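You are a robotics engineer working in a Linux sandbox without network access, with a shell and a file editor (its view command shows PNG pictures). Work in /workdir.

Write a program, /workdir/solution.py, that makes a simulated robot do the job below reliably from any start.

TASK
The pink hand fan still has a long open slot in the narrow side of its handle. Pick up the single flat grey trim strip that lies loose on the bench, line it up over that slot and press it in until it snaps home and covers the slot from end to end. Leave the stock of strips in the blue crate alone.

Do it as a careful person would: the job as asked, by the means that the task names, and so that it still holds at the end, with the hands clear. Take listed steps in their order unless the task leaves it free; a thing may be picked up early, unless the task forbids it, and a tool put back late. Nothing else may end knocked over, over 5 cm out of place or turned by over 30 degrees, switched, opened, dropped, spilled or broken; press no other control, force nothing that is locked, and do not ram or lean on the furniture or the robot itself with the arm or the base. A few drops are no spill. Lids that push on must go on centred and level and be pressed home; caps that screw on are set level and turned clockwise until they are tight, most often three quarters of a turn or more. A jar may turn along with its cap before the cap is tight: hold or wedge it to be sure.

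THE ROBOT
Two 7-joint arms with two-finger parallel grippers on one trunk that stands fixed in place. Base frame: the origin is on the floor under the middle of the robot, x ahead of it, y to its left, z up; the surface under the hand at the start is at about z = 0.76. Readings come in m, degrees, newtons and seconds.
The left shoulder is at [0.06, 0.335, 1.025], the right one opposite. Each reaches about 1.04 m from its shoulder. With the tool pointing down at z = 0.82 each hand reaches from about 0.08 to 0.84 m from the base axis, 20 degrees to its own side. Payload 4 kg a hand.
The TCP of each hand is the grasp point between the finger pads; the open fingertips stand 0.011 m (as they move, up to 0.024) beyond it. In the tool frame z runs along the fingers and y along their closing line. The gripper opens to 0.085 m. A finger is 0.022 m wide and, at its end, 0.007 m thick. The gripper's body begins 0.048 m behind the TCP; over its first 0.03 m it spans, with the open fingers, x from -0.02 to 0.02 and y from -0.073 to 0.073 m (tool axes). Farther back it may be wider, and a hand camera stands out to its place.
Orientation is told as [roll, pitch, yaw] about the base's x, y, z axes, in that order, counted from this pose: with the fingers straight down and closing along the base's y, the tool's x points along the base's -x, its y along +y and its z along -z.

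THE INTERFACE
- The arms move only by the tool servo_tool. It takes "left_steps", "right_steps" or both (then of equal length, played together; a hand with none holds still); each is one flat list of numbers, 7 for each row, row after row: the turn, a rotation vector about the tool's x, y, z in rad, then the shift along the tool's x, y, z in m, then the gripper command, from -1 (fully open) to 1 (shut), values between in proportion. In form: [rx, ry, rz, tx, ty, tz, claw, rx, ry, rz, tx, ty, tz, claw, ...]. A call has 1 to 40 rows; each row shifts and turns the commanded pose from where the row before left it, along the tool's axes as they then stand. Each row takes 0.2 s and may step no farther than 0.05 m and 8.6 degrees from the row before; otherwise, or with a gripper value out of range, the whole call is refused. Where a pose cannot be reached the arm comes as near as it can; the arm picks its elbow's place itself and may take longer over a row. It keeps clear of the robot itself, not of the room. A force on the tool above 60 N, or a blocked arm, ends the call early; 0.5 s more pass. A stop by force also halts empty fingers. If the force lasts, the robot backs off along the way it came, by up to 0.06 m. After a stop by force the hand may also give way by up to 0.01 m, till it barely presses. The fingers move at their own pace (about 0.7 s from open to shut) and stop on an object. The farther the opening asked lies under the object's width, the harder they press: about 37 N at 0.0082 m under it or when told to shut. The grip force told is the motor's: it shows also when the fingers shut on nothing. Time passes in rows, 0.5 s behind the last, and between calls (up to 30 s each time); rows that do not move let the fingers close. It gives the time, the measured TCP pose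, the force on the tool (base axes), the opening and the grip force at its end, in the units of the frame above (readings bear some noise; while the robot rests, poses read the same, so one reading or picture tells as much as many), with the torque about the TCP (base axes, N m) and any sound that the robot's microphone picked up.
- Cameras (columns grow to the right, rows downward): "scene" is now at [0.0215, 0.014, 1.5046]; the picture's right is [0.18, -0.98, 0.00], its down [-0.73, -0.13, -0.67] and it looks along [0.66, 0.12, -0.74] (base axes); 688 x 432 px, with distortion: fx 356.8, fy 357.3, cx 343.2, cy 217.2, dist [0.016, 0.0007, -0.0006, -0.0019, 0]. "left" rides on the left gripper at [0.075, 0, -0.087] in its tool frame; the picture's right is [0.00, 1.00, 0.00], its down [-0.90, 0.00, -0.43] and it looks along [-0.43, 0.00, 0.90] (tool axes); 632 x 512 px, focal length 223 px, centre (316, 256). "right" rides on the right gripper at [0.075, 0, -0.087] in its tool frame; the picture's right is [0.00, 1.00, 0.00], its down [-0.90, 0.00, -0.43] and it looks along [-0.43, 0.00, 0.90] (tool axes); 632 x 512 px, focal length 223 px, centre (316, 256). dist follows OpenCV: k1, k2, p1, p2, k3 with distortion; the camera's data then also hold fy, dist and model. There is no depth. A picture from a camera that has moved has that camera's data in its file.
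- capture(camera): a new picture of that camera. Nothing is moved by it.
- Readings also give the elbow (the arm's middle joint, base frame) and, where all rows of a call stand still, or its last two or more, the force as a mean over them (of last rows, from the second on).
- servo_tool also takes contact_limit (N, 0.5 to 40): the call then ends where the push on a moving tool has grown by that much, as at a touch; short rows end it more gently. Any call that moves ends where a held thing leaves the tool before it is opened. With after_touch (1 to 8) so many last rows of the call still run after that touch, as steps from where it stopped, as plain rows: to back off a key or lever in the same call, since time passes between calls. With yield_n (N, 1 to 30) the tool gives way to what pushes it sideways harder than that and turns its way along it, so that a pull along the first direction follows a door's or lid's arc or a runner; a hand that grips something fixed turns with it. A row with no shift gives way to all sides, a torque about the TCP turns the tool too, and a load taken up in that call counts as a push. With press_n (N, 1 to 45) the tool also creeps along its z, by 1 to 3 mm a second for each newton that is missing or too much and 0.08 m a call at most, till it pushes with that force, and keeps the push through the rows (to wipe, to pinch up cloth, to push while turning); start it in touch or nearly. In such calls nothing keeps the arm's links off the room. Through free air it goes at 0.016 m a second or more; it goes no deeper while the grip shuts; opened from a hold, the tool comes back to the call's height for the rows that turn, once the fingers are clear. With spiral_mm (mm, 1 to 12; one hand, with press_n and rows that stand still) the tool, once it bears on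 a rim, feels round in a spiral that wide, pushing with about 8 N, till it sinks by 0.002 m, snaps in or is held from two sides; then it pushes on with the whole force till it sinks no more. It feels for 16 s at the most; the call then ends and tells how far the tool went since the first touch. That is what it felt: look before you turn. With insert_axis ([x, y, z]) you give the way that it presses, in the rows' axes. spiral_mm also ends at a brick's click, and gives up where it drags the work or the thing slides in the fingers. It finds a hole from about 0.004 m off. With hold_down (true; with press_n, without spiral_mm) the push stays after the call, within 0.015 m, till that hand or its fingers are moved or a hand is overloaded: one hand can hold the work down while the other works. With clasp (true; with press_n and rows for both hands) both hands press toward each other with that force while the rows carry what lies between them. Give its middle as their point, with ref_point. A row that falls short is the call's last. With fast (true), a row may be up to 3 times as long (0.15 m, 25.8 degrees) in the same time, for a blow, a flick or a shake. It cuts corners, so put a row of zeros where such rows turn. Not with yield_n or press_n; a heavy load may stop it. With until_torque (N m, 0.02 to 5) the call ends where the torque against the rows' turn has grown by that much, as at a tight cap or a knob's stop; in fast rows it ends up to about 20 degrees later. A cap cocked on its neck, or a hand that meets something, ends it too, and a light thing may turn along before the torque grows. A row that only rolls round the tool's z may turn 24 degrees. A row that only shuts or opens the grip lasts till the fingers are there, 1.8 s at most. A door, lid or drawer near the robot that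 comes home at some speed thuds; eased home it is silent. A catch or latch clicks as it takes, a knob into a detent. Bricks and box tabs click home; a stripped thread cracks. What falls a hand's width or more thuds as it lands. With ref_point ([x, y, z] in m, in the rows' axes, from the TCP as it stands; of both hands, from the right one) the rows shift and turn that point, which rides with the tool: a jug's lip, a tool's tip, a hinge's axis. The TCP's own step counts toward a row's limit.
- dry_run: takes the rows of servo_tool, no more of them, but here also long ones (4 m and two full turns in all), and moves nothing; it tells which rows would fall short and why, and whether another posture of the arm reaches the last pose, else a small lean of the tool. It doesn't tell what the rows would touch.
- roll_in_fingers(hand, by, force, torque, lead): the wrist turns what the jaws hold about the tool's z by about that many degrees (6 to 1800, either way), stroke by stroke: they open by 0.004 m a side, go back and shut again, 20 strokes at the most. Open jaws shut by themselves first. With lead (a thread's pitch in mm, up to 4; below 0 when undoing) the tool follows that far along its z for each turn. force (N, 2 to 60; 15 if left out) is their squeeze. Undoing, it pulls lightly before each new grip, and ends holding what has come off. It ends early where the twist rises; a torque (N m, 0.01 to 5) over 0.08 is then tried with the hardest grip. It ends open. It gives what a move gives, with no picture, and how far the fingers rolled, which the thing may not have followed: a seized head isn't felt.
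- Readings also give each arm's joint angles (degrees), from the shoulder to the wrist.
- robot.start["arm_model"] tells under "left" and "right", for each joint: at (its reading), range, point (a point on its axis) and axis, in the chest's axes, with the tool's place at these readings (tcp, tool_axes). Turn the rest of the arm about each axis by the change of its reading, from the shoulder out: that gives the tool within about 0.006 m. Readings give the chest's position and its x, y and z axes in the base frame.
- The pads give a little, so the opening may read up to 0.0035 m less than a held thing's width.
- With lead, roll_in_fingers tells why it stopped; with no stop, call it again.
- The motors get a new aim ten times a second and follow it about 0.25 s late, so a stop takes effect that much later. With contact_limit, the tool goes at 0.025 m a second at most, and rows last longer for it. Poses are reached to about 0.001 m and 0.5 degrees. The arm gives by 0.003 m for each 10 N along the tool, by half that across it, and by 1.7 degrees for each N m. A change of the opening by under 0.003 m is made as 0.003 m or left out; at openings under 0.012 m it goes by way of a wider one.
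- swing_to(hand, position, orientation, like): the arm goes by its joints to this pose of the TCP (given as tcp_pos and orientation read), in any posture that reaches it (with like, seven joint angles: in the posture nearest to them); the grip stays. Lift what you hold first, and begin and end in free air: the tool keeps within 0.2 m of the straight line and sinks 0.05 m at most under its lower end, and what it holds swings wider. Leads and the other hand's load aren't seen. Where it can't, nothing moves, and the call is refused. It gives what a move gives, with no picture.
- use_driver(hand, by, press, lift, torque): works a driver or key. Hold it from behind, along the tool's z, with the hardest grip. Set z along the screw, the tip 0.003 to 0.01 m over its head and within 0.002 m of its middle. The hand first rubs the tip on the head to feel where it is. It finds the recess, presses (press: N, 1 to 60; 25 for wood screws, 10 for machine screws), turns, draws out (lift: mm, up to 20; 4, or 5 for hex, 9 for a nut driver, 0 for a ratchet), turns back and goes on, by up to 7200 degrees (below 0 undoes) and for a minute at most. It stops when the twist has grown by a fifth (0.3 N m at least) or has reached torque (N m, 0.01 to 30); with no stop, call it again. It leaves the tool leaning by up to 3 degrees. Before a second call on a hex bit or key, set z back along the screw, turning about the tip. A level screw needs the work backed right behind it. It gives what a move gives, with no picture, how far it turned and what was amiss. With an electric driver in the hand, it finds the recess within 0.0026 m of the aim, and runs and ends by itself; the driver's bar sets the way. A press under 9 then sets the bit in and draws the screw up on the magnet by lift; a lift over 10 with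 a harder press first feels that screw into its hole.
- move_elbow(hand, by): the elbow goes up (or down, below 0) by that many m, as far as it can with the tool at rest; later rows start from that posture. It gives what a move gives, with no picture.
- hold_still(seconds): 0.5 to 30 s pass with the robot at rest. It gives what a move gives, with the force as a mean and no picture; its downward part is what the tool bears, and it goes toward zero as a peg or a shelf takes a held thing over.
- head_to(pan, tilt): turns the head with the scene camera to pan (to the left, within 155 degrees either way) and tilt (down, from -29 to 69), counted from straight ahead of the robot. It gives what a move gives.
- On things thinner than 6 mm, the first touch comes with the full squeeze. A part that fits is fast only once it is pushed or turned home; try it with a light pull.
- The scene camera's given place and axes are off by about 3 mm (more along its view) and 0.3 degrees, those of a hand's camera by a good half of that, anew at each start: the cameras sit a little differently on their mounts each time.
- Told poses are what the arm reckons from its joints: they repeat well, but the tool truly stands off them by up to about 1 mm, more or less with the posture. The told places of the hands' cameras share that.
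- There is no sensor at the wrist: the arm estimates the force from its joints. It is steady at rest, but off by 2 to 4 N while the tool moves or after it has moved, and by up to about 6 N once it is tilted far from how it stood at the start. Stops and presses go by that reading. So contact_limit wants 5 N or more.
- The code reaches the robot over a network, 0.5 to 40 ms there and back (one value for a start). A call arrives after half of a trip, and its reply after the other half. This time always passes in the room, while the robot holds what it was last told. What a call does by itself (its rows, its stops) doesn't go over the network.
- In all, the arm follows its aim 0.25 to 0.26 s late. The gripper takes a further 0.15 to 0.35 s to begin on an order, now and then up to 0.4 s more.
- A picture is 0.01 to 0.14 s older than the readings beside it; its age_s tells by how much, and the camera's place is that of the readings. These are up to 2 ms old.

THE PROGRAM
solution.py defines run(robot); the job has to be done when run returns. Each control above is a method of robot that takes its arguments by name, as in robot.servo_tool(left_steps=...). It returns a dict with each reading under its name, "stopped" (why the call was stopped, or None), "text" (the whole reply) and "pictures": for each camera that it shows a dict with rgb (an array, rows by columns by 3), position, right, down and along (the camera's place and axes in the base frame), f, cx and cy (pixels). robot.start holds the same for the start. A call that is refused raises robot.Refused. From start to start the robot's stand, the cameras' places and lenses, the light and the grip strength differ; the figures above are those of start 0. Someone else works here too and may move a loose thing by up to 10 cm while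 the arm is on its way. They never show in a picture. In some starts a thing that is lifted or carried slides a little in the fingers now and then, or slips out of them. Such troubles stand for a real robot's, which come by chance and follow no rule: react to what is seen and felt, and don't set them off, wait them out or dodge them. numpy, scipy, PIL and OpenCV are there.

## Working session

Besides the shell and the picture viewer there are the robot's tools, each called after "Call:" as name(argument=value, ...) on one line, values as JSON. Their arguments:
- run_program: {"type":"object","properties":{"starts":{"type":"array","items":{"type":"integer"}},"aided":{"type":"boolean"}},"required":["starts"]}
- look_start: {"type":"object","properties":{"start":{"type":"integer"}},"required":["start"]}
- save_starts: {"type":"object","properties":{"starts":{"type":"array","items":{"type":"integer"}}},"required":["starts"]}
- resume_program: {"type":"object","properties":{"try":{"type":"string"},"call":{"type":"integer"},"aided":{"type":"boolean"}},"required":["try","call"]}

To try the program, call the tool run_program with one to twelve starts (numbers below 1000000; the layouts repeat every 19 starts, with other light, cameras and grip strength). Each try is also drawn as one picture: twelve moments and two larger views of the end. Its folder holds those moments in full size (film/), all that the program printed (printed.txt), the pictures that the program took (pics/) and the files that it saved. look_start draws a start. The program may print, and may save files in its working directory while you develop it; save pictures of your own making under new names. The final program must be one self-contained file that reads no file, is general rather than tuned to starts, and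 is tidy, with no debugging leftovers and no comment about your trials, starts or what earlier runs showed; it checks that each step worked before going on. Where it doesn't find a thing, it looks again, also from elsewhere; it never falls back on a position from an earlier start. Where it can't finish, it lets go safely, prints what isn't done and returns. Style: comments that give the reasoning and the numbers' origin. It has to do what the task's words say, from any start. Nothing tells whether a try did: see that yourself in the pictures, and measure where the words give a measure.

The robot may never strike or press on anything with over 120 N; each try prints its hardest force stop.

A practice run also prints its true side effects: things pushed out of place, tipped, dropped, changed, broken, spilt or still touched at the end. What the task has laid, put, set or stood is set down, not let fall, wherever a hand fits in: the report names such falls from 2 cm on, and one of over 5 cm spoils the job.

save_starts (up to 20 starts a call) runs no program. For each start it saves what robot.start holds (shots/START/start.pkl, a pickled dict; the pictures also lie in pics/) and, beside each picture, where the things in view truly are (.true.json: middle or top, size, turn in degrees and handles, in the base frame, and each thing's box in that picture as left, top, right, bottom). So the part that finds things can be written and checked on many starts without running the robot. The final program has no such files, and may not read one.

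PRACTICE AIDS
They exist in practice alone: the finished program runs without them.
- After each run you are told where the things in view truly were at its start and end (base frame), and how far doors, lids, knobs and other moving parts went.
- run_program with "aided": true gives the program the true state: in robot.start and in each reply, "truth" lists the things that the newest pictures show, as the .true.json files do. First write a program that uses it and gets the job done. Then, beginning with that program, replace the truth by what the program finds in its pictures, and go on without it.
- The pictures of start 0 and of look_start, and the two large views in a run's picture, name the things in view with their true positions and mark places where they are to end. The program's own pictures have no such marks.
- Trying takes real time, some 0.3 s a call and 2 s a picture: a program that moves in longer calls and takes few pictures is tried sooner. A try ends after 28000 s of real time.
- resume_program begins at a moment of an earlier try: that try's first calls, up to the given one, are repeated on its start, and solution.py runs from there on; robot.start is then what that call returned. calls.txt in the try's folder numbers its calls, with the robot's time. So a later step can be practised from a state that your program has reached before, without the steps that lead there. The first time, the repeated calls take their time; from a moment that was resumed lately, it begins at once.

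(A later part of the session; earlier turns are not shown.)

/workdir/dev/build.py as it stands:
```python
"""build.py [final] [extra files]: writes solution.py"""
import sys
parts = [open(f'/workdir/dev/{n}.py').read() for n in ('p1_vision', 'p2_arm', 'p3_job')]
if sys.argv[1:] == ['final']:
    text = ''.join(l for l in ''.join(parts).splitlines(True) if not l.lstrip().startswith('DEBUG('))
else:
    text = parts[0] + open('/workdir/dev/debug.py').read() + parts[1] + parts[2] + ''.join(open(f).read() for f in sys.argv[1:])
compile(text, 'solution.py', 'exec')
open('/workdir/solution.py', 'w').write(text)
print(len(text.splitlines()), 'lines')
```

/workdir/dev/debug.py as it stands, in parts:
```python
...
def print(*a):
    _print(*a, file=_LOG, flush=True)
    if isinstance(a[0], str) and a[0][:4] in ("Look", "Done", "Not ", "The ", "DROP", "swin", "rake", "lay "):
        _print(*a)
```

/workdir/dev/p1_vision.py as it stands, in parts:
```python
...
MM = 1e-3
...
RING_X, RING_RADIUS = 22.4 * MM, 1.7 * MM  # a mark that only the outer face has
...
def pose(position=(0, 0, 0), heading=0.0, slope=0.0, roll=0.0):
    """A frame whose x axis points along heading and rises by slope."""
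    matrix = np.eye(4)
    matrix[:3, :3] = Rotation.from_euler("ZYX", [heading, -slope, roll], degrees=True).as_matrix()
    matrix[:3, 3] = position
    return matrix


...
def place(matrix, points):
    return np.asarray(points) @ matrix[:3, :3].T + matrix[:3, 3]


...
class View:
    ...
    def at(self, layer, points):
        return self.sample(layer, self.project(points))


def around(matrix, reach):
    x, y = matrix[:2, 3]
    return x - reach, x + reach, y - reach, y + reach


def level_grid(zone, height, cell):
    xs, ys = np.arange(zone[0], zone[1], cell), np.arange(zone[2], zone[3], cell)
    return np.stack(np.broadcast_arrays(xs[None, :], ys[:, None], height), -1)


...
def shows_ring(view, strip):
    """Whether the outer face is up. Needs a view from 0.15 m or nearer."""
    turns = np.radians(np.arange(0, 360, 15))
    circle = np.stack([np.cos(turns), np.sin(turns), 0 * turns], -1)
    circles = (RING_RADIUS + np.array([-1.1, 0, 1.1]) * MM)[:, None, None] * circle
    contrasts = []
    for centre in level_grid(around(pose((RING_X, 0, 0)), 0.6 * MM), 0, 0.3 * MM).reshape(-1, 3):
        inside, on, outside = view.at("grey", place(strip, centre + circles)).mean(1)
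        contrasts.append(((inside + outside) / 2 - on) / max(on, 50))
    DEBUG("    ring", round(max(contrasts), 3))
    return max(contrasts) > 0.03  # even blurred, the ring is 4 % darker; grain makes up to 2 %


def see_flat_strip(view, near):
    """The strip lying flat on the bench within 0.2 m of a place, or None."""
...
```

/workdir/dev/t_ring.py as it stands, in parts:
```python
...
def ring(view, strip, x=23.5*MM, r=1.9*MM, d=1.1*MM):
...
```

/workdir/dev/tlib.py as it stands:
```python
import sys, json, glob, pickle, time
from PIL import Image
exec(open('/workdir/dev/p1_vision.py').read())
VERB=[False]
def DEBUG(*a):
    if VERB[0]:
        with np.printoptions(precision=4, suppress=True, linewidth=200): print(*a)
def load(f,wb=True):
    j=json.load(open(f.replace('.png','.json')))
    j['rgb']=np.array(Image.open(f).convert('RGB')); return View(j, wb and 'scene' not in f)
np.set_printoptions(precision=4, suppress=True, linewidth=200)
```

View /workdir/pics/rings3.png

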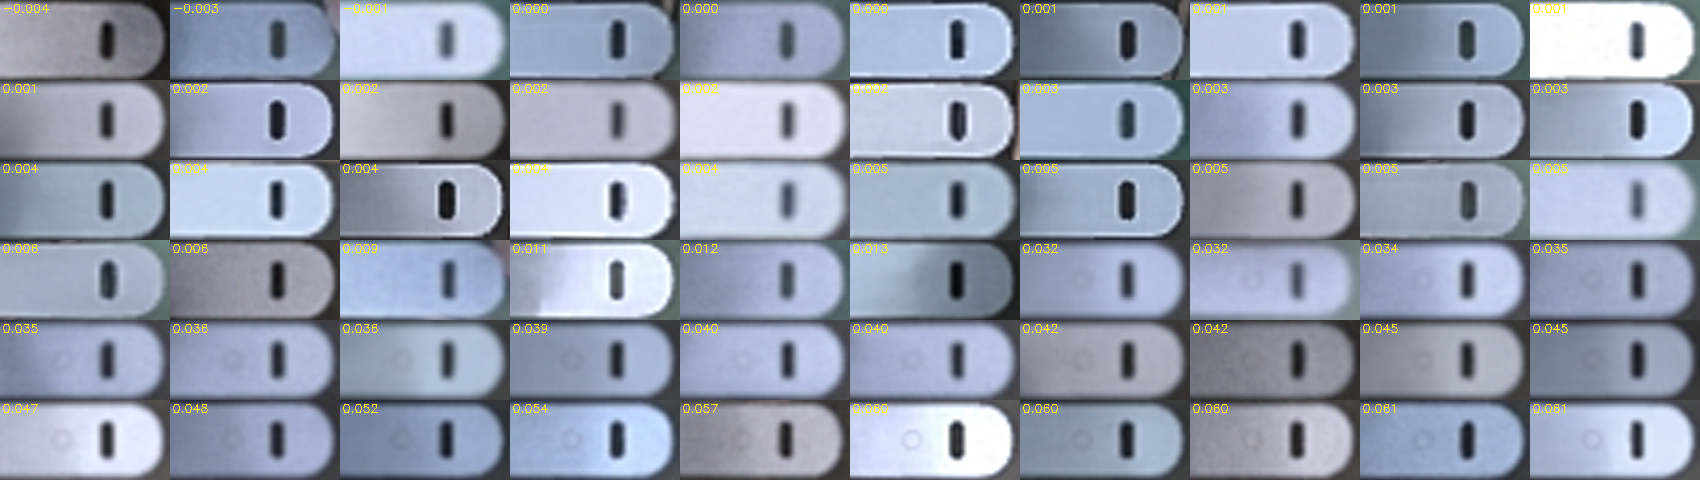

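```bash
cd /workdir && cat > dev/t_ring4.py <<'E'
exec(open('/workdir/dev/t_ring3.py').read().split("def one")[0])
import os
if not os.path.exists('/workdir/dev/ringposes.pkl'):
    R=pickle.load(open('/workdir/dev/ring.pkl','rb'))
    def one(r):
        f='/workdir/runs/'+r[0]; v=load(f); return f,r[2]>0.025,see_flat_strip(v,pose(v.position))
    pickle.dump(Pool(2).map(one,R),open('/workdir/dev/ringposes.pkl','wb'))
C=[(load(f),up,s,f) for f,up,s in pickle.load(open('/workdir/dev/ringposes.pkl','rb'))]
turns = np.radians(np.arange(0, 360, 15))
circle = np.stack([np.cos(turns), np.sin(turns), 0 * turns], -1)
def stat(view,strip,x,radii,w,reach=0.6,layer='grey',red=np.mean):
    circles=(np.array(radii)*MM)[:,None,None]*circle; cs=[]
    for centre in level_grid(around(pose((x, 0, 0)), reach * MM), 0, 0.3 * MM).reshape(-1, 3):
        m=view.at(layer, place(strip, centre + circles))
        cs.append(red(np.dot(w,m))/max(m.mean(),50))
    return max(cs)
V={'now':((0.6,1.7,2.8),(.5,-1,.5)),
   'wide':((0.3,1.7,3.2),(.5,-1,.5)),
   'wide2':((0.3,1.7,3.2),(.3,-1,.7)),
   'wide3':((0.3,1.7,3.5),(.3,-1,.7)),
   'wide4':((0.3,1.7,3.5),(.15,-1,.85)),
   'out':((1.7,3.5),(-1,1)),
   'band':((0.4,1.4,1.7,2.0,3.0,3.5,4.0),(.25,-.3,-.4,-.3,.25,.25,.25)),
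   'band2':((0.4,1.4,1.7,2.0,2.8,3.2,3.6),(.25,-.3,-.4,-.3,.25,.25,.25)),
   'band3':((0.4,1.4,1.7,2.0,2.8,3.2,3.6),(.1,-.3,-.4,-.3,.3,.3,.3)),
}
for red in (np.mean,np.median):
  for n,(radii,w) in V.items():
    pos=np.array([stat(v,s,RING_X,radii,w,red=red) for v,up,s,f in C if up])
    neg=np.array([stat(v,s,RING_X,radii,w,red=red) for v,up,s,f in C if not up])
    oth=np.array([stat(v,s,x,radii,w,red=red) for v,up,s,f in C for x in (-RING_X,-0.028)])
    print(red.__name__,n,'pos',np.sort(pos)[:4].round(3),'neg',np.sort(neg)[-3:].round(3),'other',np.sort(oth)[-4:].round(3),'ratio %.2f %.2f'%(pos.min()/neg.max(),pos.min()/oth.max()))
E
time python3 dev/t_ring4.py
```

```text
mean now pos [0.031 0.032 0.034 0.034] neg [0.011 0.012 0.012] other [0.013 0.016 0.019 0.02 ] ratio 2.52 1.58
mean wide pos [0.039 0.04  0.04  0.043] neg [0.012 0.014 0.016] other [0.019 0.02  0.023 0.025] ratio 2.43 1.55
mean wide2 pos [0.037 0.04  0.041 0.043] neg [0.008 0.014 0.021] other [0.021 0.021 0.021 0.024] ratio 1.77 1.53
mean wide3 pos [0.037 0.041 0.043 0.044] neg [0.008 0.014 0.023] other [0.021 0.021 0.023 0.029] ratio 1.61 1.28
mean wide4 pos [0.035 0.042 0.042 0.044] neg [0.01  0.015 0.028] other [0.024 0.028 0.029 0.035] ratio 1.24 1.00
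mean out pos [0.033 0.04  0.043 0.045] neg [0.014 0.016 0.033] other [0.025 0.036 0.036 0.04 ] ratio 1.00 0.82
mean band pos [0.031 0.037 0.039 0.04 ] neg [0.008 0.013 0.024] other [0.021 0.022 0.022 0.029] ratio 1.33 1.09
mean band2 pos [0.032 0.036 0.038 0.038] neg [0.007 0.012 0.021] other [0.019 0.019 0.02  0.025] ratio 1.49 1.30
mean band3 pos [0.03  0.036 0.037 0.038] neg [0.009 0.012 0.026] other [0.02  0.025 0.027 0.029] ratio 1.14 1.01
median now pos [0.032 0.032 0.034 0.034] neg [0.009 0.012 0.012] other [0.016 0.016 0.017 0.026] ratio 2.65 1.22
median wide pos [0.039 0.04  0.042 0.043] neg [0.011 0.013 0.017] other [0.02  0.023 0.023 0.029] ratio 2.35 1.37
median wide2 pos [0.04  0.041 0.042 0.044] neg [0.012 0.013 0.019] other [0.02  0.02  0.021 0.025] ratio 2.08 1.63
median wide3 pos [0.04  0.041 0.043 0.045] neg [0.012 0.013 0.02 ] other [0.022 0.024 0.024 0.025] ratio 1.98 1.60
median wide4 pos [0.039 0.041 0.042 0.043] neg [0.014 0.017 0.025] other [0.025 0.026 0.028 0.028] ratio 1.59 1.39
median out pos [0.04  0.042 0.043 0.043] neg [0.02  0.021 0.032] other [0.029 0.03  0.035 0.038] ratio 1.25 1.06
median band pos [0.035 0.037 0.038 0.038] neg [0.011 0.015 0.02 ] other [0.021 0.022 0.023 0.025] ratio 1.73 1.42
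median band2 pos [0.036 0.036 0.036 0.038] neg [0.011 0.013 0.02 ] other [0.02  0.021 0.021 0.022] ratio 1.79 1.62
median band3 pos [0.035 0.036 0.037 0.038] neg [0.014 0.016 0.026] other [0.025 0.026 0.026 0.026] ratio 1.37 1.33
real	0m51.738s
user	1m32.280s
sys	0m1.562s
```

```bash
cd /workdir && python3 - <<'E'
p='dev/p1_vision.py'; s=open(p).read()
s=s.replace("return max(contrasts) > 0.03  # even blurred, the ring is 4 % darker; grain makes up to 2 %","return max(contrasts) > 0.02  # even blurred, the ring is 3 % darker; grain makes about 1 %")
open(p,'w').write(s)
E
cat dev/debug.py; ls runs/040_start26; cut -c1-170 runs/040_start26/log.txt 2>/dev/null | head -80; python3 dev/build.py
```

```text
def DEBUG(*a):
    if a:
        with np.printoptions(precision=4, suppress=True, linewidth=200):
            print(*a)


CALLS = [0]
JOINTS = True


def NOTES(control, reply):
    CALLS[0] += 1
    out = []
    if reply.get("heard"):
        out += ["  HEARD", reply["heard"], reply.get("t")]
    if control in ("servo_tool", "swing_to", "move_elbow") and JOINTS:
        out += ["      J", CALLS[0], reply.get("left_tcp_pos"), reply.get("left_orientation"), reply.get("left_joint angles"), reply.get("left_elbow"), str(reply.get("text"))[:0]]
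    if control == "capture":
        out += [f" [{CALLS[0]}] picture"]
        for t in reply.get("truth") or []:
            if t["name"] in ("trim strip", "screwless hand fan"):
                out += ["| TRUE", t["name"][-5:], t["centre"], t["yaw"], t["tilt"], t["foot_top_z"]]
    return out


# dev only: the log goes to a file, so that the reply stays short
_LOG = open("log.txt", "w")
_print = print
def print(*a):
    _print(*a, file=_LOG, flush=True)
    if isinstance(a[0], str) and a[0][:4] in ("Look", "Done", "Not ", "The ", "DROP", "swin", "rake", "lay "):
        _print(*a)
calls.txt
film
film.png
log.txt
pics
printed.txt
solution.py
      J 1 [0.3974, 0.4093, 1.0545] [-0.2, 0.0, 80.2] [-27.3, 6.3, -15.5, 98.5, 1.7, 75.2, 111.2] [0.097, 0.355, 1.443] 
      J 2 [0.3978, 0.4088, 1.0544] [-0.1, -0.2, 80.0] [-27.1, 6.4, -15.6, 98.5, 1.9, 75.3, 111.1] [0.097, 0.355, 1.443] 
 [4] picture | TRUE d fan [0.713, -0.079, 0.783] -18.0 3 [0.76, 0.806]
      J 5 [0.6464, -0.0438, 0.8865] [0.1, 32.0, 147.0] [33.1, 41.8, 1.5, 85.3, -4.1, 21.0, 4.2] [0.2981, 0.1809, 1.338] 
 [6] picture | TRUE d fan [0.713, -0.079, 0.783] -18.0 3 [0.76, 0.806] | TRUE strip [0.62, 0.05, 0.761] -90.0 0 [0.76, 0.762]
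  fan? 0.85 [ 0.698  -0.071   0.8024] -19.999999999999993
    fit 120 red 1.0 [ 0.97 -0.14 -5.19 -0.32  0.   -0.   -0.03]
      J 7 [0.5633, 0.0721, 0.8861] [0.3, 31.9, 152.5] [26.2, 29.0, -0.5, 111.9, -4.6, 7.3, 5.4] [0.2451, 0.245, 1.3931] 
 [8] picture | TRUE d fan [0.713, -0.079, 0.783] -18.0 3 [0.76, 0.806] | TRUE strip [0.62, 0.05, 0.761] -90.0 0 [0.76, 0.762]
  flat? 0.91 [0.6215 0.051  0.762 ] 91.99999999999999
    fit 132 grey 1.0 [-0.76 -0.35 -5.64 -1.89  0.03 -0.01  0.23]
    cutout [  2. 125.]
found flat [0.6219 0.0502 0.7564] [-89.8881  -0.0264   0.0075] slot [ 0.7042 -0.0745  0.7973] [-17.8173   3.2006   0.017 ]
hold left [ 0. 32.  0.]
      J 9 [0.6215, 0.0541, 0.8448] [-0.4, 31.9, 90.2] [-12.1, 59.8, -48.9, 76.5, 13.9, 45.9, 66.5] [0.412, 0.4129, 1.2409] 
 [10] picture | TRUE d fan [0.713, -0.079, 0.783] -18.0 3 [0.76, 0.806] | TRUE strip [0.62, 0.05, 0.761] -90.0 0 [0.76, 0.762]
  flat? 0.9 [0.6199 0.0482 0.762 ] 91.99999999999999
    fit 132 grey 1.0 [ 0.57 -0.69 -5.24 -1.72 -0.   -0.01  0.19]
    cutout [  2. 143.]
  fan? 0.78 [ 0.6982 -0.0705  0.8024] -19.999999999999993
    fit 120 red 0.96 [ 3.79 -2.74 -6.25  0.95 -0.04  0.01 -0.07]
      J 11 [0.6214, 0.0538, 0.8451] [-0.4, 31.9, 90.2] [-12.1, 59.7, -48.8, 76.6, 13.9, 45.9, 66.4] [0.4112, 0.4129, 1.2411] 
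      J 12 [0.6209, 0.0526, 0.7963] [0.1, 31.9, 90.4] [-11.3, 64.1, -47.1, 77.4, 15.2, 41.6, 67.7] [0.4282, 0.4108, 1.2129] 
 [13] picture | TRUE d fan [0.713, -0.079, 0.783] -18.0 3 [0.76, 0.806] | TRUE strip [0.62, 0.05, 0.761] -90.0 0 [0.76, 0.762]
  flat? 0.86 [0.62   0.0483 0.762 ] 91.99999999999999
    fit 132 grey 1.0 [ 0.42 -0.47 -4.93 -1.88 -0.01  0.    0.14]
    cutout [ -0. 164.]
    ring 0.082
      J 14 [0.62, 0.0525, 0.7935] [0.1, 31.9, 89.9] [-11.3, 64.5, -47.2, 77.4, 15.4, 41.7, 68.1] [0.4291, 0.411, 1.21] 
      J 15 [0.6205, 0.0526, 0.7862] [0.1, 31.9, 89.9] [-11.2, 65.2, -46.9, 77.4, 15.6, 41.0, 68.4] [0.4311, 0.411, 1.2059] 
  stopped: stopped in row 12 (left hand): the force on the tool changed by as much as was asked; the commanded  [0.6205 0.0493 0.76  ]
      J 16 [0.6204, 0.0527, 0.7862] [0.1, 31.9, 89.9] [-11.3, 65.1, -46.9, 77.4, 15.6, 41.0, 68.4] [0.4311, 0.411, 1.2059] 
  stopped: stopped in row 5 (left hand): the force on the tool changed by as much as was asked; the commanded p [0.6204 0.0494 0.76  ]
      J 17 [0.6204, 0.0527, 0.7862] [0.1, 31.9, 89.9] [-11.2, 65.1, -46.9, 77.4, 15.6, 41.0, 68.4] [0.4311, 0.411, 1.2059] 
      J 18 [0.6203, 0.0521, 0.7861] [0.0, 31.9, 89.9] [-11.2, 65.1, -46.9, 77.4, 15.6, 41.0, 68.4] [0.4311, 0.411, 1.2059] 
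  pinched 0.0144 23.2 bench 0.7600118888483347
      J 19 [0.6203, 0.0519, 0.7861] [0.0, 31.9, 89.8] [-11.2, 65.1, -46.9, 77.4, 15.6, 41.0, 68.4] [0.4311, 0.411, 1.2059] 
      J 20 [0.6202, 0.0518, 0.7965] [0.0, 31.9, 89.8] [-11.3, 64.2, -47.2, 77.3, 15.2, 41.9, 68.1] [0.428, 0.4109, 1.212] 
      J 21 [0.6206, 0.0523, 0.8501] [0.0, 31.9, 89.8] [-11.8, 59.6, -48.9, 75.8, 13.4, 47.2, 66.9] [0.4109, 0.411, 1.2419] 
      J 22 [0.5947, -0.0393, 0.8516] [0.2, 35.2, 162.6] [55.6, 42.4, 23.4, 98.8, -11.0, 8.6, -14.5] [0.2258, 0.098, 1.3342] 
 [23] picture | TRUE d fan [0.713, -0.079, 0.783] -18.0 3 [0.76, 0.806] | TRUE strip [0.597, -0.04, 0.827] -17.0 4 [0.823, 0.831]
    fit 80 grey 1.0 [-0.51  0.79 -4.45  0.18  1.1  -0.02  0.07]
  grip [ 0.5533 -0.7926  2.4347] [-0.1902 30.9033  0.0137]
  fan? 0.83 [ 0.6962 -0.0705  0.8024] -19.999999999999993
    fit 120 red 1.0 [ 3.24 -0.16 -8.02 -0.34 -0.05  0.01  0.15]
      J 24 [0.7002, -0.0746, 0.837] [0.0, 34.1, 162.0] [46.1, 53.8, 19.3, 73.5, -10.6, 22.0, -12.1] [0.3009, 0.0891, 1.2719] 
 [25] picture | TRUE d fan [0.713, -0.079, 0.783] -18.0 3 [0.76, 0.806] | TRUE strip [0.702, -0.075, 0.812] -18.0 3 [0.809, 0.815]
    fit 62 grey 0.92 [ 0.31 -0.25 -0.66  0.02  0.   -0.    0.08]
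    fit 80 tint 1.0 [ 0.23  0.01 -0.23  0.04 -0.01 -0.    0.35]
  grip [ 0.3182 -0.8002  2.6637] [-0.2304 30.9088  0.0151]
  off [ 0.11 -0.25  5.53] 0.04
      J 26 [0.7004, -0.0734, 0.8313] [0.0, 34.1, 162.0] [45.9, 54.2, 19.1, 73.8, -10.7, 21.3, -12.0] [0.302, 0.088, 1.2691] 
  landed [-0.07  0.95 -0.17] 0.04
      J 27 [0.6994, -0.0744, 0.8315] [0.0, 34.1, 161.9] [46.1, 54.2, 19.2, 73.8, -10.7, 21.3, -12.2] [0.302, 0.0869, 1.269] 
  landed [-0.71 -0.32  0.03] -0.06
      J 28 [0.7007, -0.0743, 0.832] [0.0, 34.1, 162.0] [46.0, 54.2, 19.2, 73.6, -10.7, 21.5, -12.2] [0.3019, 0.0881, 1.2689] 
  landed [0.49 0.19 0.53] 0.04
 [29] picture | TRUE d fan [0.713, -0.079, 0.783] -18.0 3 [0.76, 0.806] | TRUE strip [0.703, -0.075, 0.807] -18.0 3 [0.804, 0.81]
    fit 62 grey 1.0 [ 0.39 -0.23  0.9  -0.02  0.    0.    0.15]
    fit 80 tint 0.96 [-0.13 -0.37 -0.1   0.01 -0.    0.    0.54]
  grip [ 0.4494 -0.4282  2.7612] [-0.244  30.9104  0.0142]
  off [0.03 0.05 0.53] 0.07
      J 30 [0.7006, -0.0743, 0.832] [0.0, 34.1, 162.0] [46.0, 54.2, 19.1, 73.6, -10.7, 21.5, -12.2] [0.3019, 0.0881, 1.2689] 
      J 31 [0.7003, -0.074, 0.8438] [0.0, 34.1, 162.0] [46.1, 53.2, 19.4, 73.3, -10.4, 22.7, -12.2] [0.2991, 0.0911, 1.275] 
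      J 32 [0.7003, -0.0741, 0.844] [0.0, 34.1, 162.0] [46.1, 53.2, 19.4, 73.3, -10.4, 22.8, -12.2] [0.2991, 0.0911, 1.275] 
 [33] picture | TRUE d fan [0.713, -0.079, 0.783] -18.0 3 [0.76, 0.806] | TRUE strip [0.702, -0.075, 0.802] -18.0 3 [0.799, 0.806]
    fit 152 grey 0.98 [-0.37  0.26 -0.42 -0.06  0.01 -0.   -0.2 ]
  on fan? strip_t 0.83 [ 0.7044 -0.0748  0.7991] -17.876703430323392
    fit 132 bluish 0.99 [-0.62  0.13 -0.78  0.16  0.05  0.02  0.16]
    cutout [143.  -2.]
  covers (array([-0.5 ,  0.13,  1.22]), array([0.16, 0.05, 0.02]))
      J 34 [0.7003, -0.0741, 0.844] [0.0, 34.1, 162.0] [46.1, 53.2, 19.4, 73.3, -10.4, 22.8, -12.2] [0.2991, 0.0911, 1.275] 
      J 35 [0.7007, -0.0748, 0.8297] [0.0, 34.1, 162.0] [45.9, 54.5, 19.1, 73.5, -10.6, 21.3, -12.3] [0.3029, 0.087, 1.268] 
  stopped: stopped in row 20 (left hand): the force on the tool changed by as much as was asked; the commanded  [ 0.7048 -0.0761  0.8037]
      J 36 [0.7009, -0.0751, 0.8297] [0.0, 34.1, 162.0] [45.9, 54.5, 19.0, 73.5, -10.5, 21.3, -12.3] [0.3029, 0.087, 1.268] 
  stopped: stopped in row 6 (left hand): the force on the tool changed by as much as was asked; the commanded p [ 0.705  -0.0764  0.8037]
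  press [-0.6  0.9  2.9] [ 0.705  -0.0764  0.8037] 43.6
      J 37 [0.701, -0.0752, 0.8295] [0.1, 34.3, 162.0] [45.9, 54.5, 19.0, 73.7, -10.6, 20.9, -12.3] [0.3029, 0.087, 1.268] 
  press [-1.3  1.6  6.6] [ 0.7052 -0.0766  0.8035] 43.5
      J 38 [0.701, -0.0751, 0.8292] [0.2, 34.6, 162.0] [45.9, 54.4, 19.0, 74.0, -10.6, 20.3, -12.3] [0.3029, 0.087, 1.268] 
1123 lines
```

Call:
run_program(starts=[60001,61002,62003,63004,64005,65006,66007,67008,68009,69010,70011,71012])

```text
start 60001: the program ran to its end; ended at 81 s after 48 calls; force stops 0; side effects: none; picture: runs/047_start60001/film.png
truly, at the start (base frame, m): screwless hand fan middle [0.763, -0.079, 0.783], turned -18.0 degrees; trim strip middle [0.67, 0.05, 0.761], turned -90.0 degrees
truly, at the end (base frame, m): screwless hand fan middle [0.763, -0.079, 0.783], turned -18.0 degrees; driver bit middle [0.703, -0.511, 0.777], turned to -0.0 degrees (shut 0.0, open 360.0)
truly, parts that move: driver bit turns from 0 (shut) to 360 (open) degrees: -0 at the start, -0 to -0 on the way, -0 at the end; fan head turns from 0 (shut) to 80 (open) degrees: 0 at the start, 0 to 0 on the way, 0 at the end; fan button slides from 0 (shut) to 1 (open) mm: -0 at the start, -0 to -0 on the way, -0 at the end
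Done: the strip has snapped home and covers the slot.

start 61002: the program ran to its end; ended at 79 s after 47 calls; force stops 0; side effects: none; picture: runs/047_start61002/film.png
truly, at the start (base frame, m): screwless hand fan middle [0.813, -0.079, 0.783], turned -18.0 degrees; trim strip middle [0.72, 0.05, 0.761], turned -90.0 degrees; charging cable middle [0.814, -0.17, 0.763]; red work block middle [0.85, -0.3, 0.775], turned -88.0 degrees; driver bit middle [0.753, -0.511, 0.777], turned to -0.0 degrees (shut 0.0, open 360.0); small screwdriver middle [0.891, -0.375, 0.764], turned -78.0 degrees; fan head middle [0.897, -0.106, 0.788], turned to 0.0 degrees (shut 0.0, open 80.0); charging plug middle [0.91, -0.172, 0.765], turned -91.0 degrees
truly, at the end (base frame, m): screwless hand fan middle [0.813, -0.079, 0.783], turned -18.0 degrees
truly, parts that move: driver bit turns from 0 (shut) to 360 (open) degrees: -0 at the start, -0 to -0 on the way, -0 at the end; fan head turns from 0 (shut) to 80 (open) degrees: 0 at the start, 0 to 0 on the way, 0 at the end; fan button slides from 0 (shut) to 1 (open) mm: -0 at the start, -0 to -0 on the way, -0 at the end
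Done: the strip has snapped home and covers the slot.

start 62003: the program ran to its end; ended at 76 s after 47 calls; force stops 0; side effects: none; picture: runs/047_start62003/film.png
truly, at the start (base frame, m): screwless hand fan middle [0.813, -0.078, 0.783], turned -18.0 degrees; trim strip middle [0.72, 0.05, 0.761], turned -90.0 degrees; charging cable middle [0.814, -0.17, 0.763]; red work block middle [0.85, -0.3, 0.775], turned -87.0 degrees; small screwdriver middle [0.891, -0.374, 0.764], turned -78.0 degrees
truly, at the end (base frame, m): screwless hand fan middle [0.813, -0.078, 0.783], turned -18.0 degrees
truly, parts that move: fan head turns from 0 (shut) to 80 (open) degrees: 0 at the start, 0 to 0 on the way, 0 at the end; fan button slides from 0 (shut) to 1 (open) mm: -0 at the start, -0 to -0 on the way, -0 at the end; driver bit turns from 0 (shut) to 360 (open) degrees: -0 at the start, -0 to -0 on the way, -0 at the end
Done: the strip has snapped home and covers the slot.

start 63004: the program ran to its end; ended at 80 s after 49 calls; force stops 0; side effects: none; picture: runs/047_start63004/film.png
truly, at the start (base frame, m): screwless hand fan middle [0.813, -0.079, 0.783], turned -18.0 degrees; trim strip middle [0.72, 0.05, 0.761], turned -90.0 degrees; charging cable middle [0.814, -0.17, 0.763]
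truly, at the end (base frame, m): screwless hand fan middle [0.813, -0.079, 0.783], turned -18.0 degrees
truly, parts that move: fan head turns from 0 (shut) to 80 (open) degrees: 0 at the start, 0 to 0 on the way, 0 at the end; fan button slides from 0 (shut) to 1 (open) mm: -0 at the start, -0 to -0 on the way, -0 at the end; driver bit turns from 0 (shut) to 360 (open) degrees: -0 at the start, -0 to -0 on the way, -0 at the end
Done: the strip has snapped home and covers the slot.

start 64005: the program ran to its end; ended at 76 s after 45 calls; force stops 0; side effects: none; picture: runs/047_start64005/film.png
truly, at the start (base frame, m): screwless hand fan middle [0.713, -0.078, 0.783], turned -18.0 degrees; trim strip middle [0.62, 0.05, 0.761], turned -90.0 degrees; charging cable middle [0.714, -0.17, 0.763]; red work block middle [0.75, -0.3, 0.775], turned -87.0 degrees; driver bit middle [0.653, -0.511, 0.777], turned to -0.0 degrees (shut 0.0, open 360.0); small screwdriver middle [0.791, -0.374, 0.764], turned -78.0 degrees; fan head middle [0.797, -0.106, 0.788], turned to 0.0 degrees (shut 0.0, open 80.0); charging plug middle [0.81, -0.171, 0.765], turned -91.0 degrees
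truly, at the end (base frame, m): screwless hand fan middle [0.713, -0.079, 0.783], turned -18.0 degrees; driver bit middle [0.653, -0.511, 0.777], turned to -0.0 degrees (shut 0.0, open 360.0)
truly, parts that move: driver bit turns from 0 (shut) to 360 (open) degrees: -0 at the start, -0 to -0 on the way, -0 at the end; fan head turns from 0 (shut) to 80 (open) degrees: 0 at the start, 0 to 0 on the way, 0 at the end; fan button slides from 0 (shut) to 1 (open) mm: -0 at the start, -0 to -0 on the way, -0 at the end
Done: the strip has snapped home and covers the slot.

start 65006: the program ran to its end; ended at 78 s after 46 calls; force stops 0; side effects: none; picture: runs/047_start65006/film.png
truly, at the start (base frame, m): screwless hand fan middle [0.713, -0.079, 0.783], turned -18.0 degrees; trim strip middle [0.62, 0.05, 0.761], turned -90.0 degrees; charging cable middle [0.714, -0.17, 0.763]; red work block middle [0.75, -0.3, 0.775], turned -88.0 degrees; small screwdriver middle [0.791, -0.375, 0.764], turned -78.0 degrees; driver bit middle [0.653, -0.511, 0.777], turned to -0.0 degrees (shut 0.0, open 360.0); fan head middle [0.797, -0.106, 0.788], turned to 0.0 degrees (shut 0.0, open 80.0); charging plug middle [0.81, -0.171, 0.765], turned -91.0 degrees
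truly, at the end (base frame, m): screwless hand fan middle [0.713, -0.079, 0.783], turned -18.0 degrees; driver bit middle [0.653, -0.511, 0.777], turned to -0.0 degrees (shut 0.0, open 360.0); small screw middle [0.658, -0.357, 0.761], turned 30.0 degrees
truly, parts that move: driver bit turns from 0 (shut) to 360 (open) degrees: -0 at the start, -0 to -0 on the way, -0 at the end; fan head turns from 0 (shut) to 80 (open) degrees: 0 at the start, 0 to 0 on the way, 0 at the end; fan button slides from 0 (shut) to 1 (open) mm: -0 at the start, -0 to -0 on the way, -0 at the end
Done: the strip has snapped home and covers the slot.

start 66007: the program ran to its end; ended at 75 s after 46 calls; force stops 0; side effects: none; picture: runs/047_start66007/film.png
truly, at the start (base frame, m): screwless hand fan middle [0.713, -0.079, 0.783], turned -18.0 degrees; trim strip middle [0.62, 0.05, 0.761], turned -90.0 degrees; charging cable middle [0.714, -0.17, 0.763]
truly, at the end (base frame, m): screwless hand fan middle [0.713, -0.079, 0.783], turned -18.0 degrees; driver bit middle [0.653, -0.511, 0.777], turned to -0.0 degrees (shut 0.0, open 360.0); small screw middle [0.658, -0.357, 0.761], turned 30.0 degrees
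truly, parts that move: driver bit turns from 0 (shut) to 360 (open) degrees: -0 at the start, -0 to -0 on the way, -0 at the end; fan head turns from 0 (shut) to 80 (open) degrees: 0 at the start, 0 to 0 on the way, 0 at the end; fan button slides from 0 (shut) to 1 (open) mm: -0 at the start, -0 to -0 on the way, -0 at the end
Done: the strip has snapped home and covers the slot.

start 67008: the program ran to its end; ended at 75 s after 45 calls; force stops 0; side effects: none; picture: runs/047_start67008/film.png
truly, at the start (base frame, m): screwless hand fan middle [0.763, -0.079, 0.783], turned -18.0 degrees; trim strip middle [0.67, 0.05, 0.761], turned -90.0 degrees
truly, at the end (base frame, m): screwless hand fan middle [0.763, -0.079, 0.783], turned -18.0 degrees; driver bit middle [0.703, -0.511, 0.777], turned to -0.0 degrees (shut 0.0, open 360.0)
truly, parts that move: driver bit turns from 0 (shut) to 360 (open) degrees: -0 at the start, -0 to -0 on the way, -0 at the end; fan head turns from 0 (shut) to 80 (open) degrees: 0 at the start, 0 to 0 on the way, 0 at the end; fan button slides from 0 (shut) to 1 (open) mm: -0 at the start, -0 to -0 on the way, -0 at the end
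Done: the strip has snapped home and covers the slot.

start 68009: the program ran to its end; ended at 176 s after 100 calls; force stops 0; side effects: none; picture: runs/047_start68009/film.png
truly, at the start (base frame, m): screwless hand fan middle [0.763, -0.079, 0.783], turned -18.0 degrees; trim strip middle [0.67, 0.05, 0.761], turned -90.0 degrees; charging cable middle [0.764, -0.17, 0.763]
truly, at the end (base frame, m): screwless hand fan middle [0.763, -0.078, 0.783], turned -18.0 degrees; driver bit middle [0.703, -0.511, 0.777], turned to -0.0 degrees (shut 0.0, open 360.0); small screw middle [0.708, -0.357, 0.761], turned 30.0 degrees
truly, parts that move: driver bit turns from 0 (shut) to 360 (open) degrees: -0 at the start, -0 to -0 on the way, -0 at the end; fan head turns from 0 (shut) to 80 (open) degrees: 0 at the start, 0 to 0 on the way, 0 at the end; fan button slides from 0 (shut) to 1 (open) mm: -0 at the start, -0 to -0 on the way, -0 at the end
Looking again: stopped in row 11 (left hand): the held thing left the tool; the commanded pose is now the measured one
lay down True [0.61   0.09   0.7698]
Done: the strip has snapped home and covers the slot.

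start 69010: the program ran to its end; ended at 79 s after 45 calls; force stops 0; side effects: none; picture: runs/047_start69010/film.png
truly, at the start (base frame, m): screwless hand fan middle [0.763, -0.079, 0.783], turned -18.0 degrees; trim strip middle [0.67, 0.05, 0.761], turned -90.0 degrees; charging cable middle [0.764, -0.17, 0.763]; red work block middle [0.8, -0.3, 0.775], turned -88.0 degrees; driver bit middle [0.703, -0.511, 0.777], turned to -0.0 degrees (shut 0.0, open 360.0); small screwdriver middle [0.841, -0.375, 0.764], turned -78.0 degrees
truly, at the end (base frame, m): screwless hand fan middle [0.763, -0.079, 0.783], turned -18.0 degrees; driver bit middle [0.703, -0.511, 0.777], turned to -0.0 degrees (shut 0.0, open 360.0)
truly, parts that move: driver bit turns from 0 (shut) to 360 (open) degrees: -0 at the start, -0 to -0 on the way, -0 at the end; fan head turns from 0 (shut) to 80 (open) degrees: 0 at the start, 0 to 0 on the way, 0 at the end; fan button slides from 0 (shut) to 1 (open) mm: -0 at the start, -0 to -0 on the way, -0 at the end
Done: the strip has snapped home and covers the slot.

start 70011: the program ran to its end; ended at 77 s after 45 calls; force stops 0; side effects: none; picture: runs/047_start70011/film.png
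truly, at the start (base frame, m): screwless hand fan middle [0.763, -0.079, 0.783], turned -18.0 degrees; trim strip middle [0.67, 0.05, 0.761], turned -90.0 degrees; charging cable middle [0.764, -0.17, 0.763]; red work block middle [0.8, -0.3, 0.775], turned -88.0 degrees; driver bit middle [0.703, -0.511, 0.777], turned to -0.0 degrees (shut 0.0, open 360.0); small screwdriver middle [0.841, -0.375, 0.764], turned -78.0 degrees
truly, at the end (base frame, m): screwless hand fan middle [0.763, -0.079, 0.783], turned -18.0 degrees; driver bit middle [0.703, -0.511, 0.777], turned to -0.0 degrees (shut 0.0, open 360.0)
truly, parts that move: driver bit turns from 0 (shut) to 360 (open) degrees: -0 at the start, -0 to -0 on the way, -0 at the end; fan head turns from 0 (shut) to 80 (open) degrees: 0 at the start, 0 to 0 on the way, 0 at the end; fan button slides from 0 (shut) to 1 (open) mm: -0 at the start, -0 to -0 on the way, -0 at the end
Done: the strip has snapped home and covers the slot.

start 71012: the program ran to its end; ended at 81 s after 47 calls; force stops 0; side effects: none; picture: runs/047_start71012/film.png
truly, at the start (base frame, m): screwless hand fan middle [0.813, -0.079, 0.783], turned -18.0 degrees; trim strip middle [0.72, 0.05, 0.761], turned -90.0 degrees; charging cable middle [0.814, -0.17, 0.763]; red work block middle [0.85, -0.3, 0.775], turned -88.0 degrees
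truly, at the end (base frame, m): screwless hand fan middle [0.813, -0.079, 0.783], turned -18.0 degrees
truly, parts that move: fan head turns from 0 (shut) to 80 (open) degrees: 0 at the start, 0 to 0 on the way, 0 at the end; fan button slides from 0 (shut) to 1 (open) mm: -0 at the start, -0 to -0 on the way, -0 at the end; driver bit turns from 0 (shut) to 360 (open) degrees: -0 at the start, -0 to -0 on the way, -0 at the end
Done: the strip has snapped home and covers the slot.
```

Call:
run_program(starts=[172013,273014,374015,475016,576017,677018,778019,879020,980021,181022,282023,383024])

```text
start 172013: the program ran to its end; ended at 78 s after 45 calls; force stops 0; side effects: none; picture: runs/048_start172013/film.png
truly, at the start (base frame, m): screwless hand fan middle [0.813, -0.079, 0.783], turned -18.0 degrees
truly, at the end (base frame, m): screwless hand fan middle [0.813, -0.079, 0.783], turned -18.0 degrees
truly, parts that move: fan head turns from 0 (shut) to 80 (open) degrees: 0 at the start, 0 to 0 on the way, 0 at the end; fan button slides from 0 (shut) to 1 (open) mm: -0 at the start, -0 to -0 on the way, -0 at the end; driver bit turns from 0 (shut) to 360 (open) degrees: -0 at the start, -0 to -0 on the way, -0 at the end
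Done: the strip has snapped home and covers the slot.

start 273014: the program ran to its end; ended at 77 s after 46 calls; force stops 0; side effects: none; picture: runs/048_start273014/film.png
truly, at the start (base frame, m): screwless hand fan middle [0.813, -0.078, 0.783], turned -18.0 degrees; charging cable middle [0.814, -0.17, 0.763]; trim strip middle [0.72, 0.05, 0.761], turned -90.0 degrees; red work block middle [0.85, -0.3, 0.775], turned -87.0 degrees; driver bit middle [0.753, -0.511, 0.777], turned to -0.0 degrees (shut 0.0, open 360.0); small screwdriver middle [0.891, -0.374, 0.764], turned -78.0 degrees
truly, at the end (base frame, m): screwless hand fan middle [0.813, -0.079, 0.783], turned -18.0 degrees
truly, parts that move: driver bit turns from 0 (shut) to 360 (open) degrees: -0 at the start, -0 to -0 on the way, -0 at the end; fan head turns from 0 (shut) to 80 (open) degrees: 0 at the start, 0 to 0 on the way, 0 at the end; fan button slides from 0 (shut) to 1 (open) mm: -0 at the start, -0 to -0 on the way, -0 at the end
Done: the strip has snapped home and covers the slot.

start 374015: the program ran to its end; ended at 196 s after 108 calls; force stops 0; side effects: none; picture: runs/048_start374015/film.png
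truly, at the start (base frame, m): screwless hand fan middle [0.813, -0.079, 0.783], turned -18.0 degrees; trim strip middle [0.72, 0.05, 0.761], turned -90.0 degrees; charging cable middle [0.814, -0.17, 0.763]; red work block middle [0.85, -0.3, 0.775], turned -88.0 degrees; driver bit middle [0.753, -0.511, 0.777], turned to -0.0 degrees (shut 0.0, open 360.0); small screwdriver middle [0.891, -0.375, 0.764], turned -78.0 degrees
truly, at the end (base frame, m): screwless hand fan middle [0.813, -0.079, 0.783], turned -18.0 degrees
truly, parts that move: driver bit turns from 0 (shut) to 360 (open) degrees: -0 at the start, -0 to -0 on the way, -0 at the end; fan head turns from 0 (shut) to 80 (open) degrees: 0 at the start, 0 to 0 on the way, 0 at the end; fan button slides from 0 (shut) to 1 (open) mm: -0 at the start, -0 to -0 on the way, -0 at the end
Looking again: stopped in row 3 (left hand): the held thing left the tool; the commanded pose is now the measured one
rake [ 0.     -0.022  -0.0145] [-88.0102  32.       0.    ]
lay down True [0.63   0.09   0.7699]
Done: the strip has snapped home and covers the slot.

start 475016: the program ran to its end; ended at 78 s after 48 calls; force stops 0; side effects: none; picture: runs/048_start475016/film.png
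truly, at the start (base frame, m): screwless hand fan middle [0.763, -0.079, 0.783], turned -18.0 degrees; trim strip middle [0.67, 0.05, 0.761], turned -90.0 degrees; charging cable middle [0.764, -0.17, 0.763]
truly, at the end (base frame, m): screwless hand fan middle [0.763, -0.079, 0.783], turned -18.0 degrees; driver bit middle [0.703, -0.511, 0.777], turned to -0.0 degrees (shut 0.0, open 360.0)
truly, parts that move: driver bit turns from 0 (shut) to 360 (open) degrees: -0 at the start, -0 to -0 on the way, -0 at the end; fan head turns from 0 (shut) to 80 (open) degrees: 0 at the start, 0 to 0.1 on the way, 0.1 at the end; fan button slides from 0 (shut) to 1 (open) mm: -0 at the start, -0 to -0 on the way, -0 at the end
Done: the strip has snapped home and covers the slot.

start 576017: the program ran to its end; ended at 78 s after 47 calls; force stops 0; side effects: none; picture: runs/048_start576017/film.png
truly, at the start (base frame, m): screwless hand fan middle [0.713, -0.078, 0.783], turned -18.0 degrees; red work block middle [0.75, -0.3, 0.775], turned -87.0 degrees; charging cable middle [0.714, -0.17, 0.763]; small screwdriver middle [0.791, -0.374, 0.764], turned -78.0 degrees; driver bit middle [0.653, -0.511, 0.777], turned to -0.0 degrees (shut 0.0, open 360.0); charging plug middle [0.81, -0.171, 0.765], turned -91.0 degrees; fan head middle [0.797, -0.106, 0.788], turned to 0.0 degrees (shut 0.0, open 80.0); trim strip middle [0.62, 0.05, 0.761], turned -90.0 degrees; phone middle [0.893, -0.173, 0.765], turned -91.0 degrees; electric screwdriver middle [0.664, -0.648, 0.779], turned -85.0 degrees; start lever middle [0.693, -0.647, 0.779], turned to -0.0 degrees (shut 0.0, open 6.0); screw feeder middle [0.955, -0.34, 0.836], turned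 -90.0 degrees
truly, at the end (base frame, m): screwless hand fan middle [0.713, -0.078, 0.783], turned -18.0 degrees; driver bit middle [0.653, -0.511, 0.777], turned to -0.0 degrees (shut 0.0, open 360.0); small screw middle [0.658, -0.357, 0.761], turned 30.0 degrees
truly, parts that move: driver bit turns from 0 (shut) to 360 (open) degrees: -0 at the start, -0 to -0 on the way, -0 at the end; fan head turns from 0 (shut) to 80 (open) degrees: 0 at the start, 0 to 0 on the way, 0 at the end; start lever turns from 0 (shut) to 6 (open) degrees: -0 at the start, -0 to -0 on the way, -0 at the end; fan button slides from 0 (shut) to 1 (open) mm: -0 at the start, -0 to -0 on the way, -0 at the end
Done: the strip has snapped home and covers the slot.

start 677018: the program ran to its end; ended at 78 s after 53 calls; force stops 0; side effects: none; picture: runs/048_start677018/film.png
truly, at the start (base frame, m): screwless hand fan middle [0.713, -0.079, 0.783], turned -18.0 degrees; trim strip middle [0.62, 0.05, 0.761], turned -90.0 degrees; charging cable middle [0.714, -0.17, 0.763]; red work block middle [0.75, -0.3, 0.775], turned -88.0 degrees; small screwdriver middle [0.791, -0.375, 0.764], turned -78.0 degrees; driver bit middle [0.653, -0.511, 0.777], turned to -0.0 degrees (shut 0.0, open 360.0); fan head middle [0.797, -0.106, 0.788], turned to 0.0 degrees (shut 0.0, open 80.0); charging plug middle [0.81, -0.171, 0.765], turned -91.0 degrees
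truly, at the end (base frame, m): screwless hand fan middle [0.713, -0.079, 0.783], turned -18.0 degrees; driver bit middle [0.653, -0.511, 0.777], turned to -0.0 degrees (shut 0.0, open 360.0); small screw middle [0.658, -0.357, 0.761], turned 30.0 degrees
truly, parts that move: driver bit turns from 0 (shut) to 360 (open) degrees: -0 at the start, -0 to -0 on the way, -0 at the end; fan head turns from 0 (shut) to 80 (open) degrees: 0 at the start, 0 to 0 on the way, 0 at the end; fan button slides from 0 (shut) to 1 (open) mm: -0 at the start, -0 to -0 on the way, -0 at the end
Done: the strip has snapped home and covers the slot.

start 778019: the program ran to its end; ended at 75 s after 46 calls; force stops 0; side effects: none; picture: runs/048_start778019/film.png
truly, at the start (base frame, m): screwless hand fan middle [0.713, -0.079, 0.783], turned -18.0 degrees; trim strip middle [0.62, 0.05, 0.761], turned -90.0 degrees; charging cable middle [0.714, -0.17, 0.763]; red work block middle [0.75, -0.3, 0.775], turned -88.0 degrees; driver bit middle [0.653, -0.511, 0.777], turned to -0.0 degrees (shut 0.0, open 360.0); small screwdriver middle [0.791, -0.375, 0.764], turned -78.0 degrees; fan head middle [0.797, -0.106, 0.788], turned to 0.0 degrees (shut 0.0, open 80.0); charging plug middle [0.81, -0.171, 0.765], turned -91.0 degrees
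truly, at the end (base frame, m): screwless hand fan middle [0.713, -0.079, 0.783], turned -18.0 degrees; driver bit middle [0.653, -0.511, 0.777], turned to -0.0 degrees (shut 0.0, open 360.0)
truly, parts that move: driver bit turns from 0 (shut) to 360 (open) degrees: -0 at the start, -0 to -0 on the way, -0 at the end; fan head turns from 0 (shut) to 80 (open) degrees: 0 at the start, 0 to 0 on the way, 0 at the end; fan button slides from 0 (shut) to 1 (open) mm: -0 at the start, -0 to -0 on the way, -0 at the end
Done: the strip has snapped home and covers the slot.

start 879020: the program ran to its end; ended at 161 s after 103 calls; force stops 0; side effects: none; picture: runs/048_start879020/film.png
truly, at the start (base frame, m): screwless hand fan middle [0.713, -0.079, 0.783], turned -18.0 degrees; trim strip middle [0.62, 0.05, 0.761], turned -90.0 degrees; charging cable middle [0.714, -0.17, 0.763]; red work block middle [0.75, -0.3, 0.775], turned -88.0 degrees; driver bit middle [0.653, -0.511, 0.777], turned to -0.0 degrees (shut 0.0, open 360.0); small screwdriver middle [0.791, -0.375, 0.764], turned -78.0 degrees; fan head middle [0.797, -0.106, 0.788], turned to 0.0 degrees (shut 0.0, open 80.0)
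truly, at the end (base frame, m): screwless hand fan middle [0.713, -0.079, 0.783], turned -18.0 degrees; driver bit middle [0.653, -0.511, 0.777], turned to -0.0 degrees (shut 0.0, open 360.0)
truly, parts that move: driver bit turns from 0 (shut) to 360 (open) degrees: -0 at the start, -0 to -0 on the way, -0 at the end; fan head turns from 0 (shut) to 80 (open) degrees: 0 at the start, 0 to 0.1 on the way, 0.1 at the end; fan button slides from 0 (shut) to 1 (open) mm: -0 at the start, -0 to -0 on the way, -0 at the end
Looking again: stopped in row 7 (left hand): the held thing left the tool; the commanded pose is now the measured one
Looking again: the fingers missed the strip
Looking again: stopped in row 7 (left hand): the held thing left the tool; the commanded pose is now the measured one
Done: the strip has snapped home and covers the slot.

start 980021: the program ran to its end; ended at 78 s after 47 calls; force stops 0; side effects: none; picture: runs/048_start980021/film.png
truly, at the start (base frame, m): screwless hand fan middle [0.713, -0.079, 0.783], turned -18.0 degrees; charging cable middle [0.714, -0.17, 0.763]; red work block middle [0.75, -0.3, 0.775], turned -88.0 degrees; trim strip middle [0.62, 0.05, 0.761], turned -90.0 degrees; small screwdriver middle [0.791, -0.375, 0.764], turned -78.0 degrees; driver bit middle [0.653, -0.511, 0.777], turned to -0.0 degrees (shut 0.0, open 360.0); fan head middle [0.797, -0.106, 0.788], turned to 0.0 degrees (shut 0.0, open 80.0); charging plug middle [0.81, -0.171, 0.765], turned -91.0 degrees
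truly, at the end (base frame, m): screwless hand fan middle [0.713, -0.079, 0.783], turned -18.0 degrees; driver bit middle [0.653, -0.511, 0.777], turned to -0.0 degrees (shut 0.0, open 360.0); small screw middle [0.658, -0.357, 0.761], turned 30.0 degrees
truly, parts that move: driver bit turns from 0 (shut) to 360 (open) degrees: -0 at the start, -0 to -0 on the way, -0 at the end; fan head turns from 0 (shut) to 80 (open) degrees: 0 at the start, 0 to 0 on the way, 0 at the end; fan button slides from 0 (shut) to 1 (open) mm: -0 at the start, -0 to -0 on the way, -0 at the end
Done: the strip has snapped home and covers the slot.

start 181022: the program ran to its end; ended at 84 s after 50 calls; force stops 0; side effects: none; picture: runs/048_start181022/film.png
truly, at the start (base frame, m): screwless hand fan middle [0.813, -0.079, 0.783], turned -18.0 degrees; trim strip middle [0.72, 0.05, 0.761], turned -90.0 degrees; charging cable middle [0.814, -0.17, 0.763]
truly, at the end (base frame, m): screwless hand fan middle [0.813, -0.079, 0.783], turned -18.0 degrees
truly, parts that move: fan head turns from 0 (shut) to 80 (open) degrees: 0 at the start, 0 to 0 on the way, 0 at the end; fan button slides from 0 (shut) to 1 (open) mm: -0 at the start, -0 to -0 on the way, -0 at the end; driver bit turns from 0 (shut) to 360 (open) degrees: -0 at the start, -0 to -0 on the way, -0 at the end
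Done: the strip has snapped home and covers the slot.

start 282023: the program ran to its end; ended at 224 s after 131 calls; force stops 0; side effects: none; picture: runs/048_start282023/film.png
truly, at the start (base frame, m): screwless hand fan middle [0.813, -0.079, 0.783], turned -18.0 degrees; trim strip middle [0.72, 0.05, 0.761], turned -90.0 degrees
truly, at the end (base frame, m): screwless hand fan middle [0.815, -0.08, 0.783], turned -18.0 degrees
truly, parts that move: fan head turns from 0 (shut) to 80 (open) degrees: 0 at the start, 0 to 0 on the way, 0 at the end; fan button slides from 0 (shut) to 1 (open) mm: -0 at the start, -0 to -0 on the way, -0 at the end; driver bit turns from 0 (shut) to 360 (open) degrees: -0 at the start, -0 to -0 on the way, -0 at the end
Looking again: stopped in row 7 (left hand): the held thing left the tool; the commanded pose is now the measured one
Looking again: stopped in row 4 (left hand): the held thing left the tool; the commanded pose is now the measured one
lay down True [0.61   0.09   0.7701]
Looking again: stopped in row 7 (left hand): the held thing left the tool; the commanded pose is now the measured one
Done: the strip has snapped home and covers the slot.

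start 383024: the program ran to its end; ended at 82 s after 49 calls; force stops 0; side effects: none; picture: runs/048_start383024/film.png
truly, at the start (base frame, m): screwless hand fan middle [0.813, -0.078, 0.783], turned -18.0 degrees; driver bit middle [0.753, -0.511, 0.777], turned to -0.0 degrees (shut 0.0, open 360.0); trim strip middle [0.72, 0.05, 0.761], turned -90.0 degrees; red work block middle [0.85, -0.3, 0.775], turned -87.0 degrees; charging cable middle [0.814, -0.17, 0.763]; small screwdriver middle [0.891, -0.374, 0.764], turned -78.0 degrees
truly, at the end (base frame, m): screwless hand fan middle [0.813, -0.079, 0.783], turned -18.0 degrees
truly, parts that move: driver bit turns from 0 (shut) to 360 (open) degrees: -0 at the start, -0 to -0 on the way, -0 at the end; fan head turns from 0 (shut) to 80 (open) degrees: 0 at the start, 0 to 0 on the way, 0 at the end; fan button slides from 0 (shut) to 1 (open) mm: -0 at the start, -0 to -0 on the way, -0 at the end
Done: the strip has snapped home and covers the slot.
```

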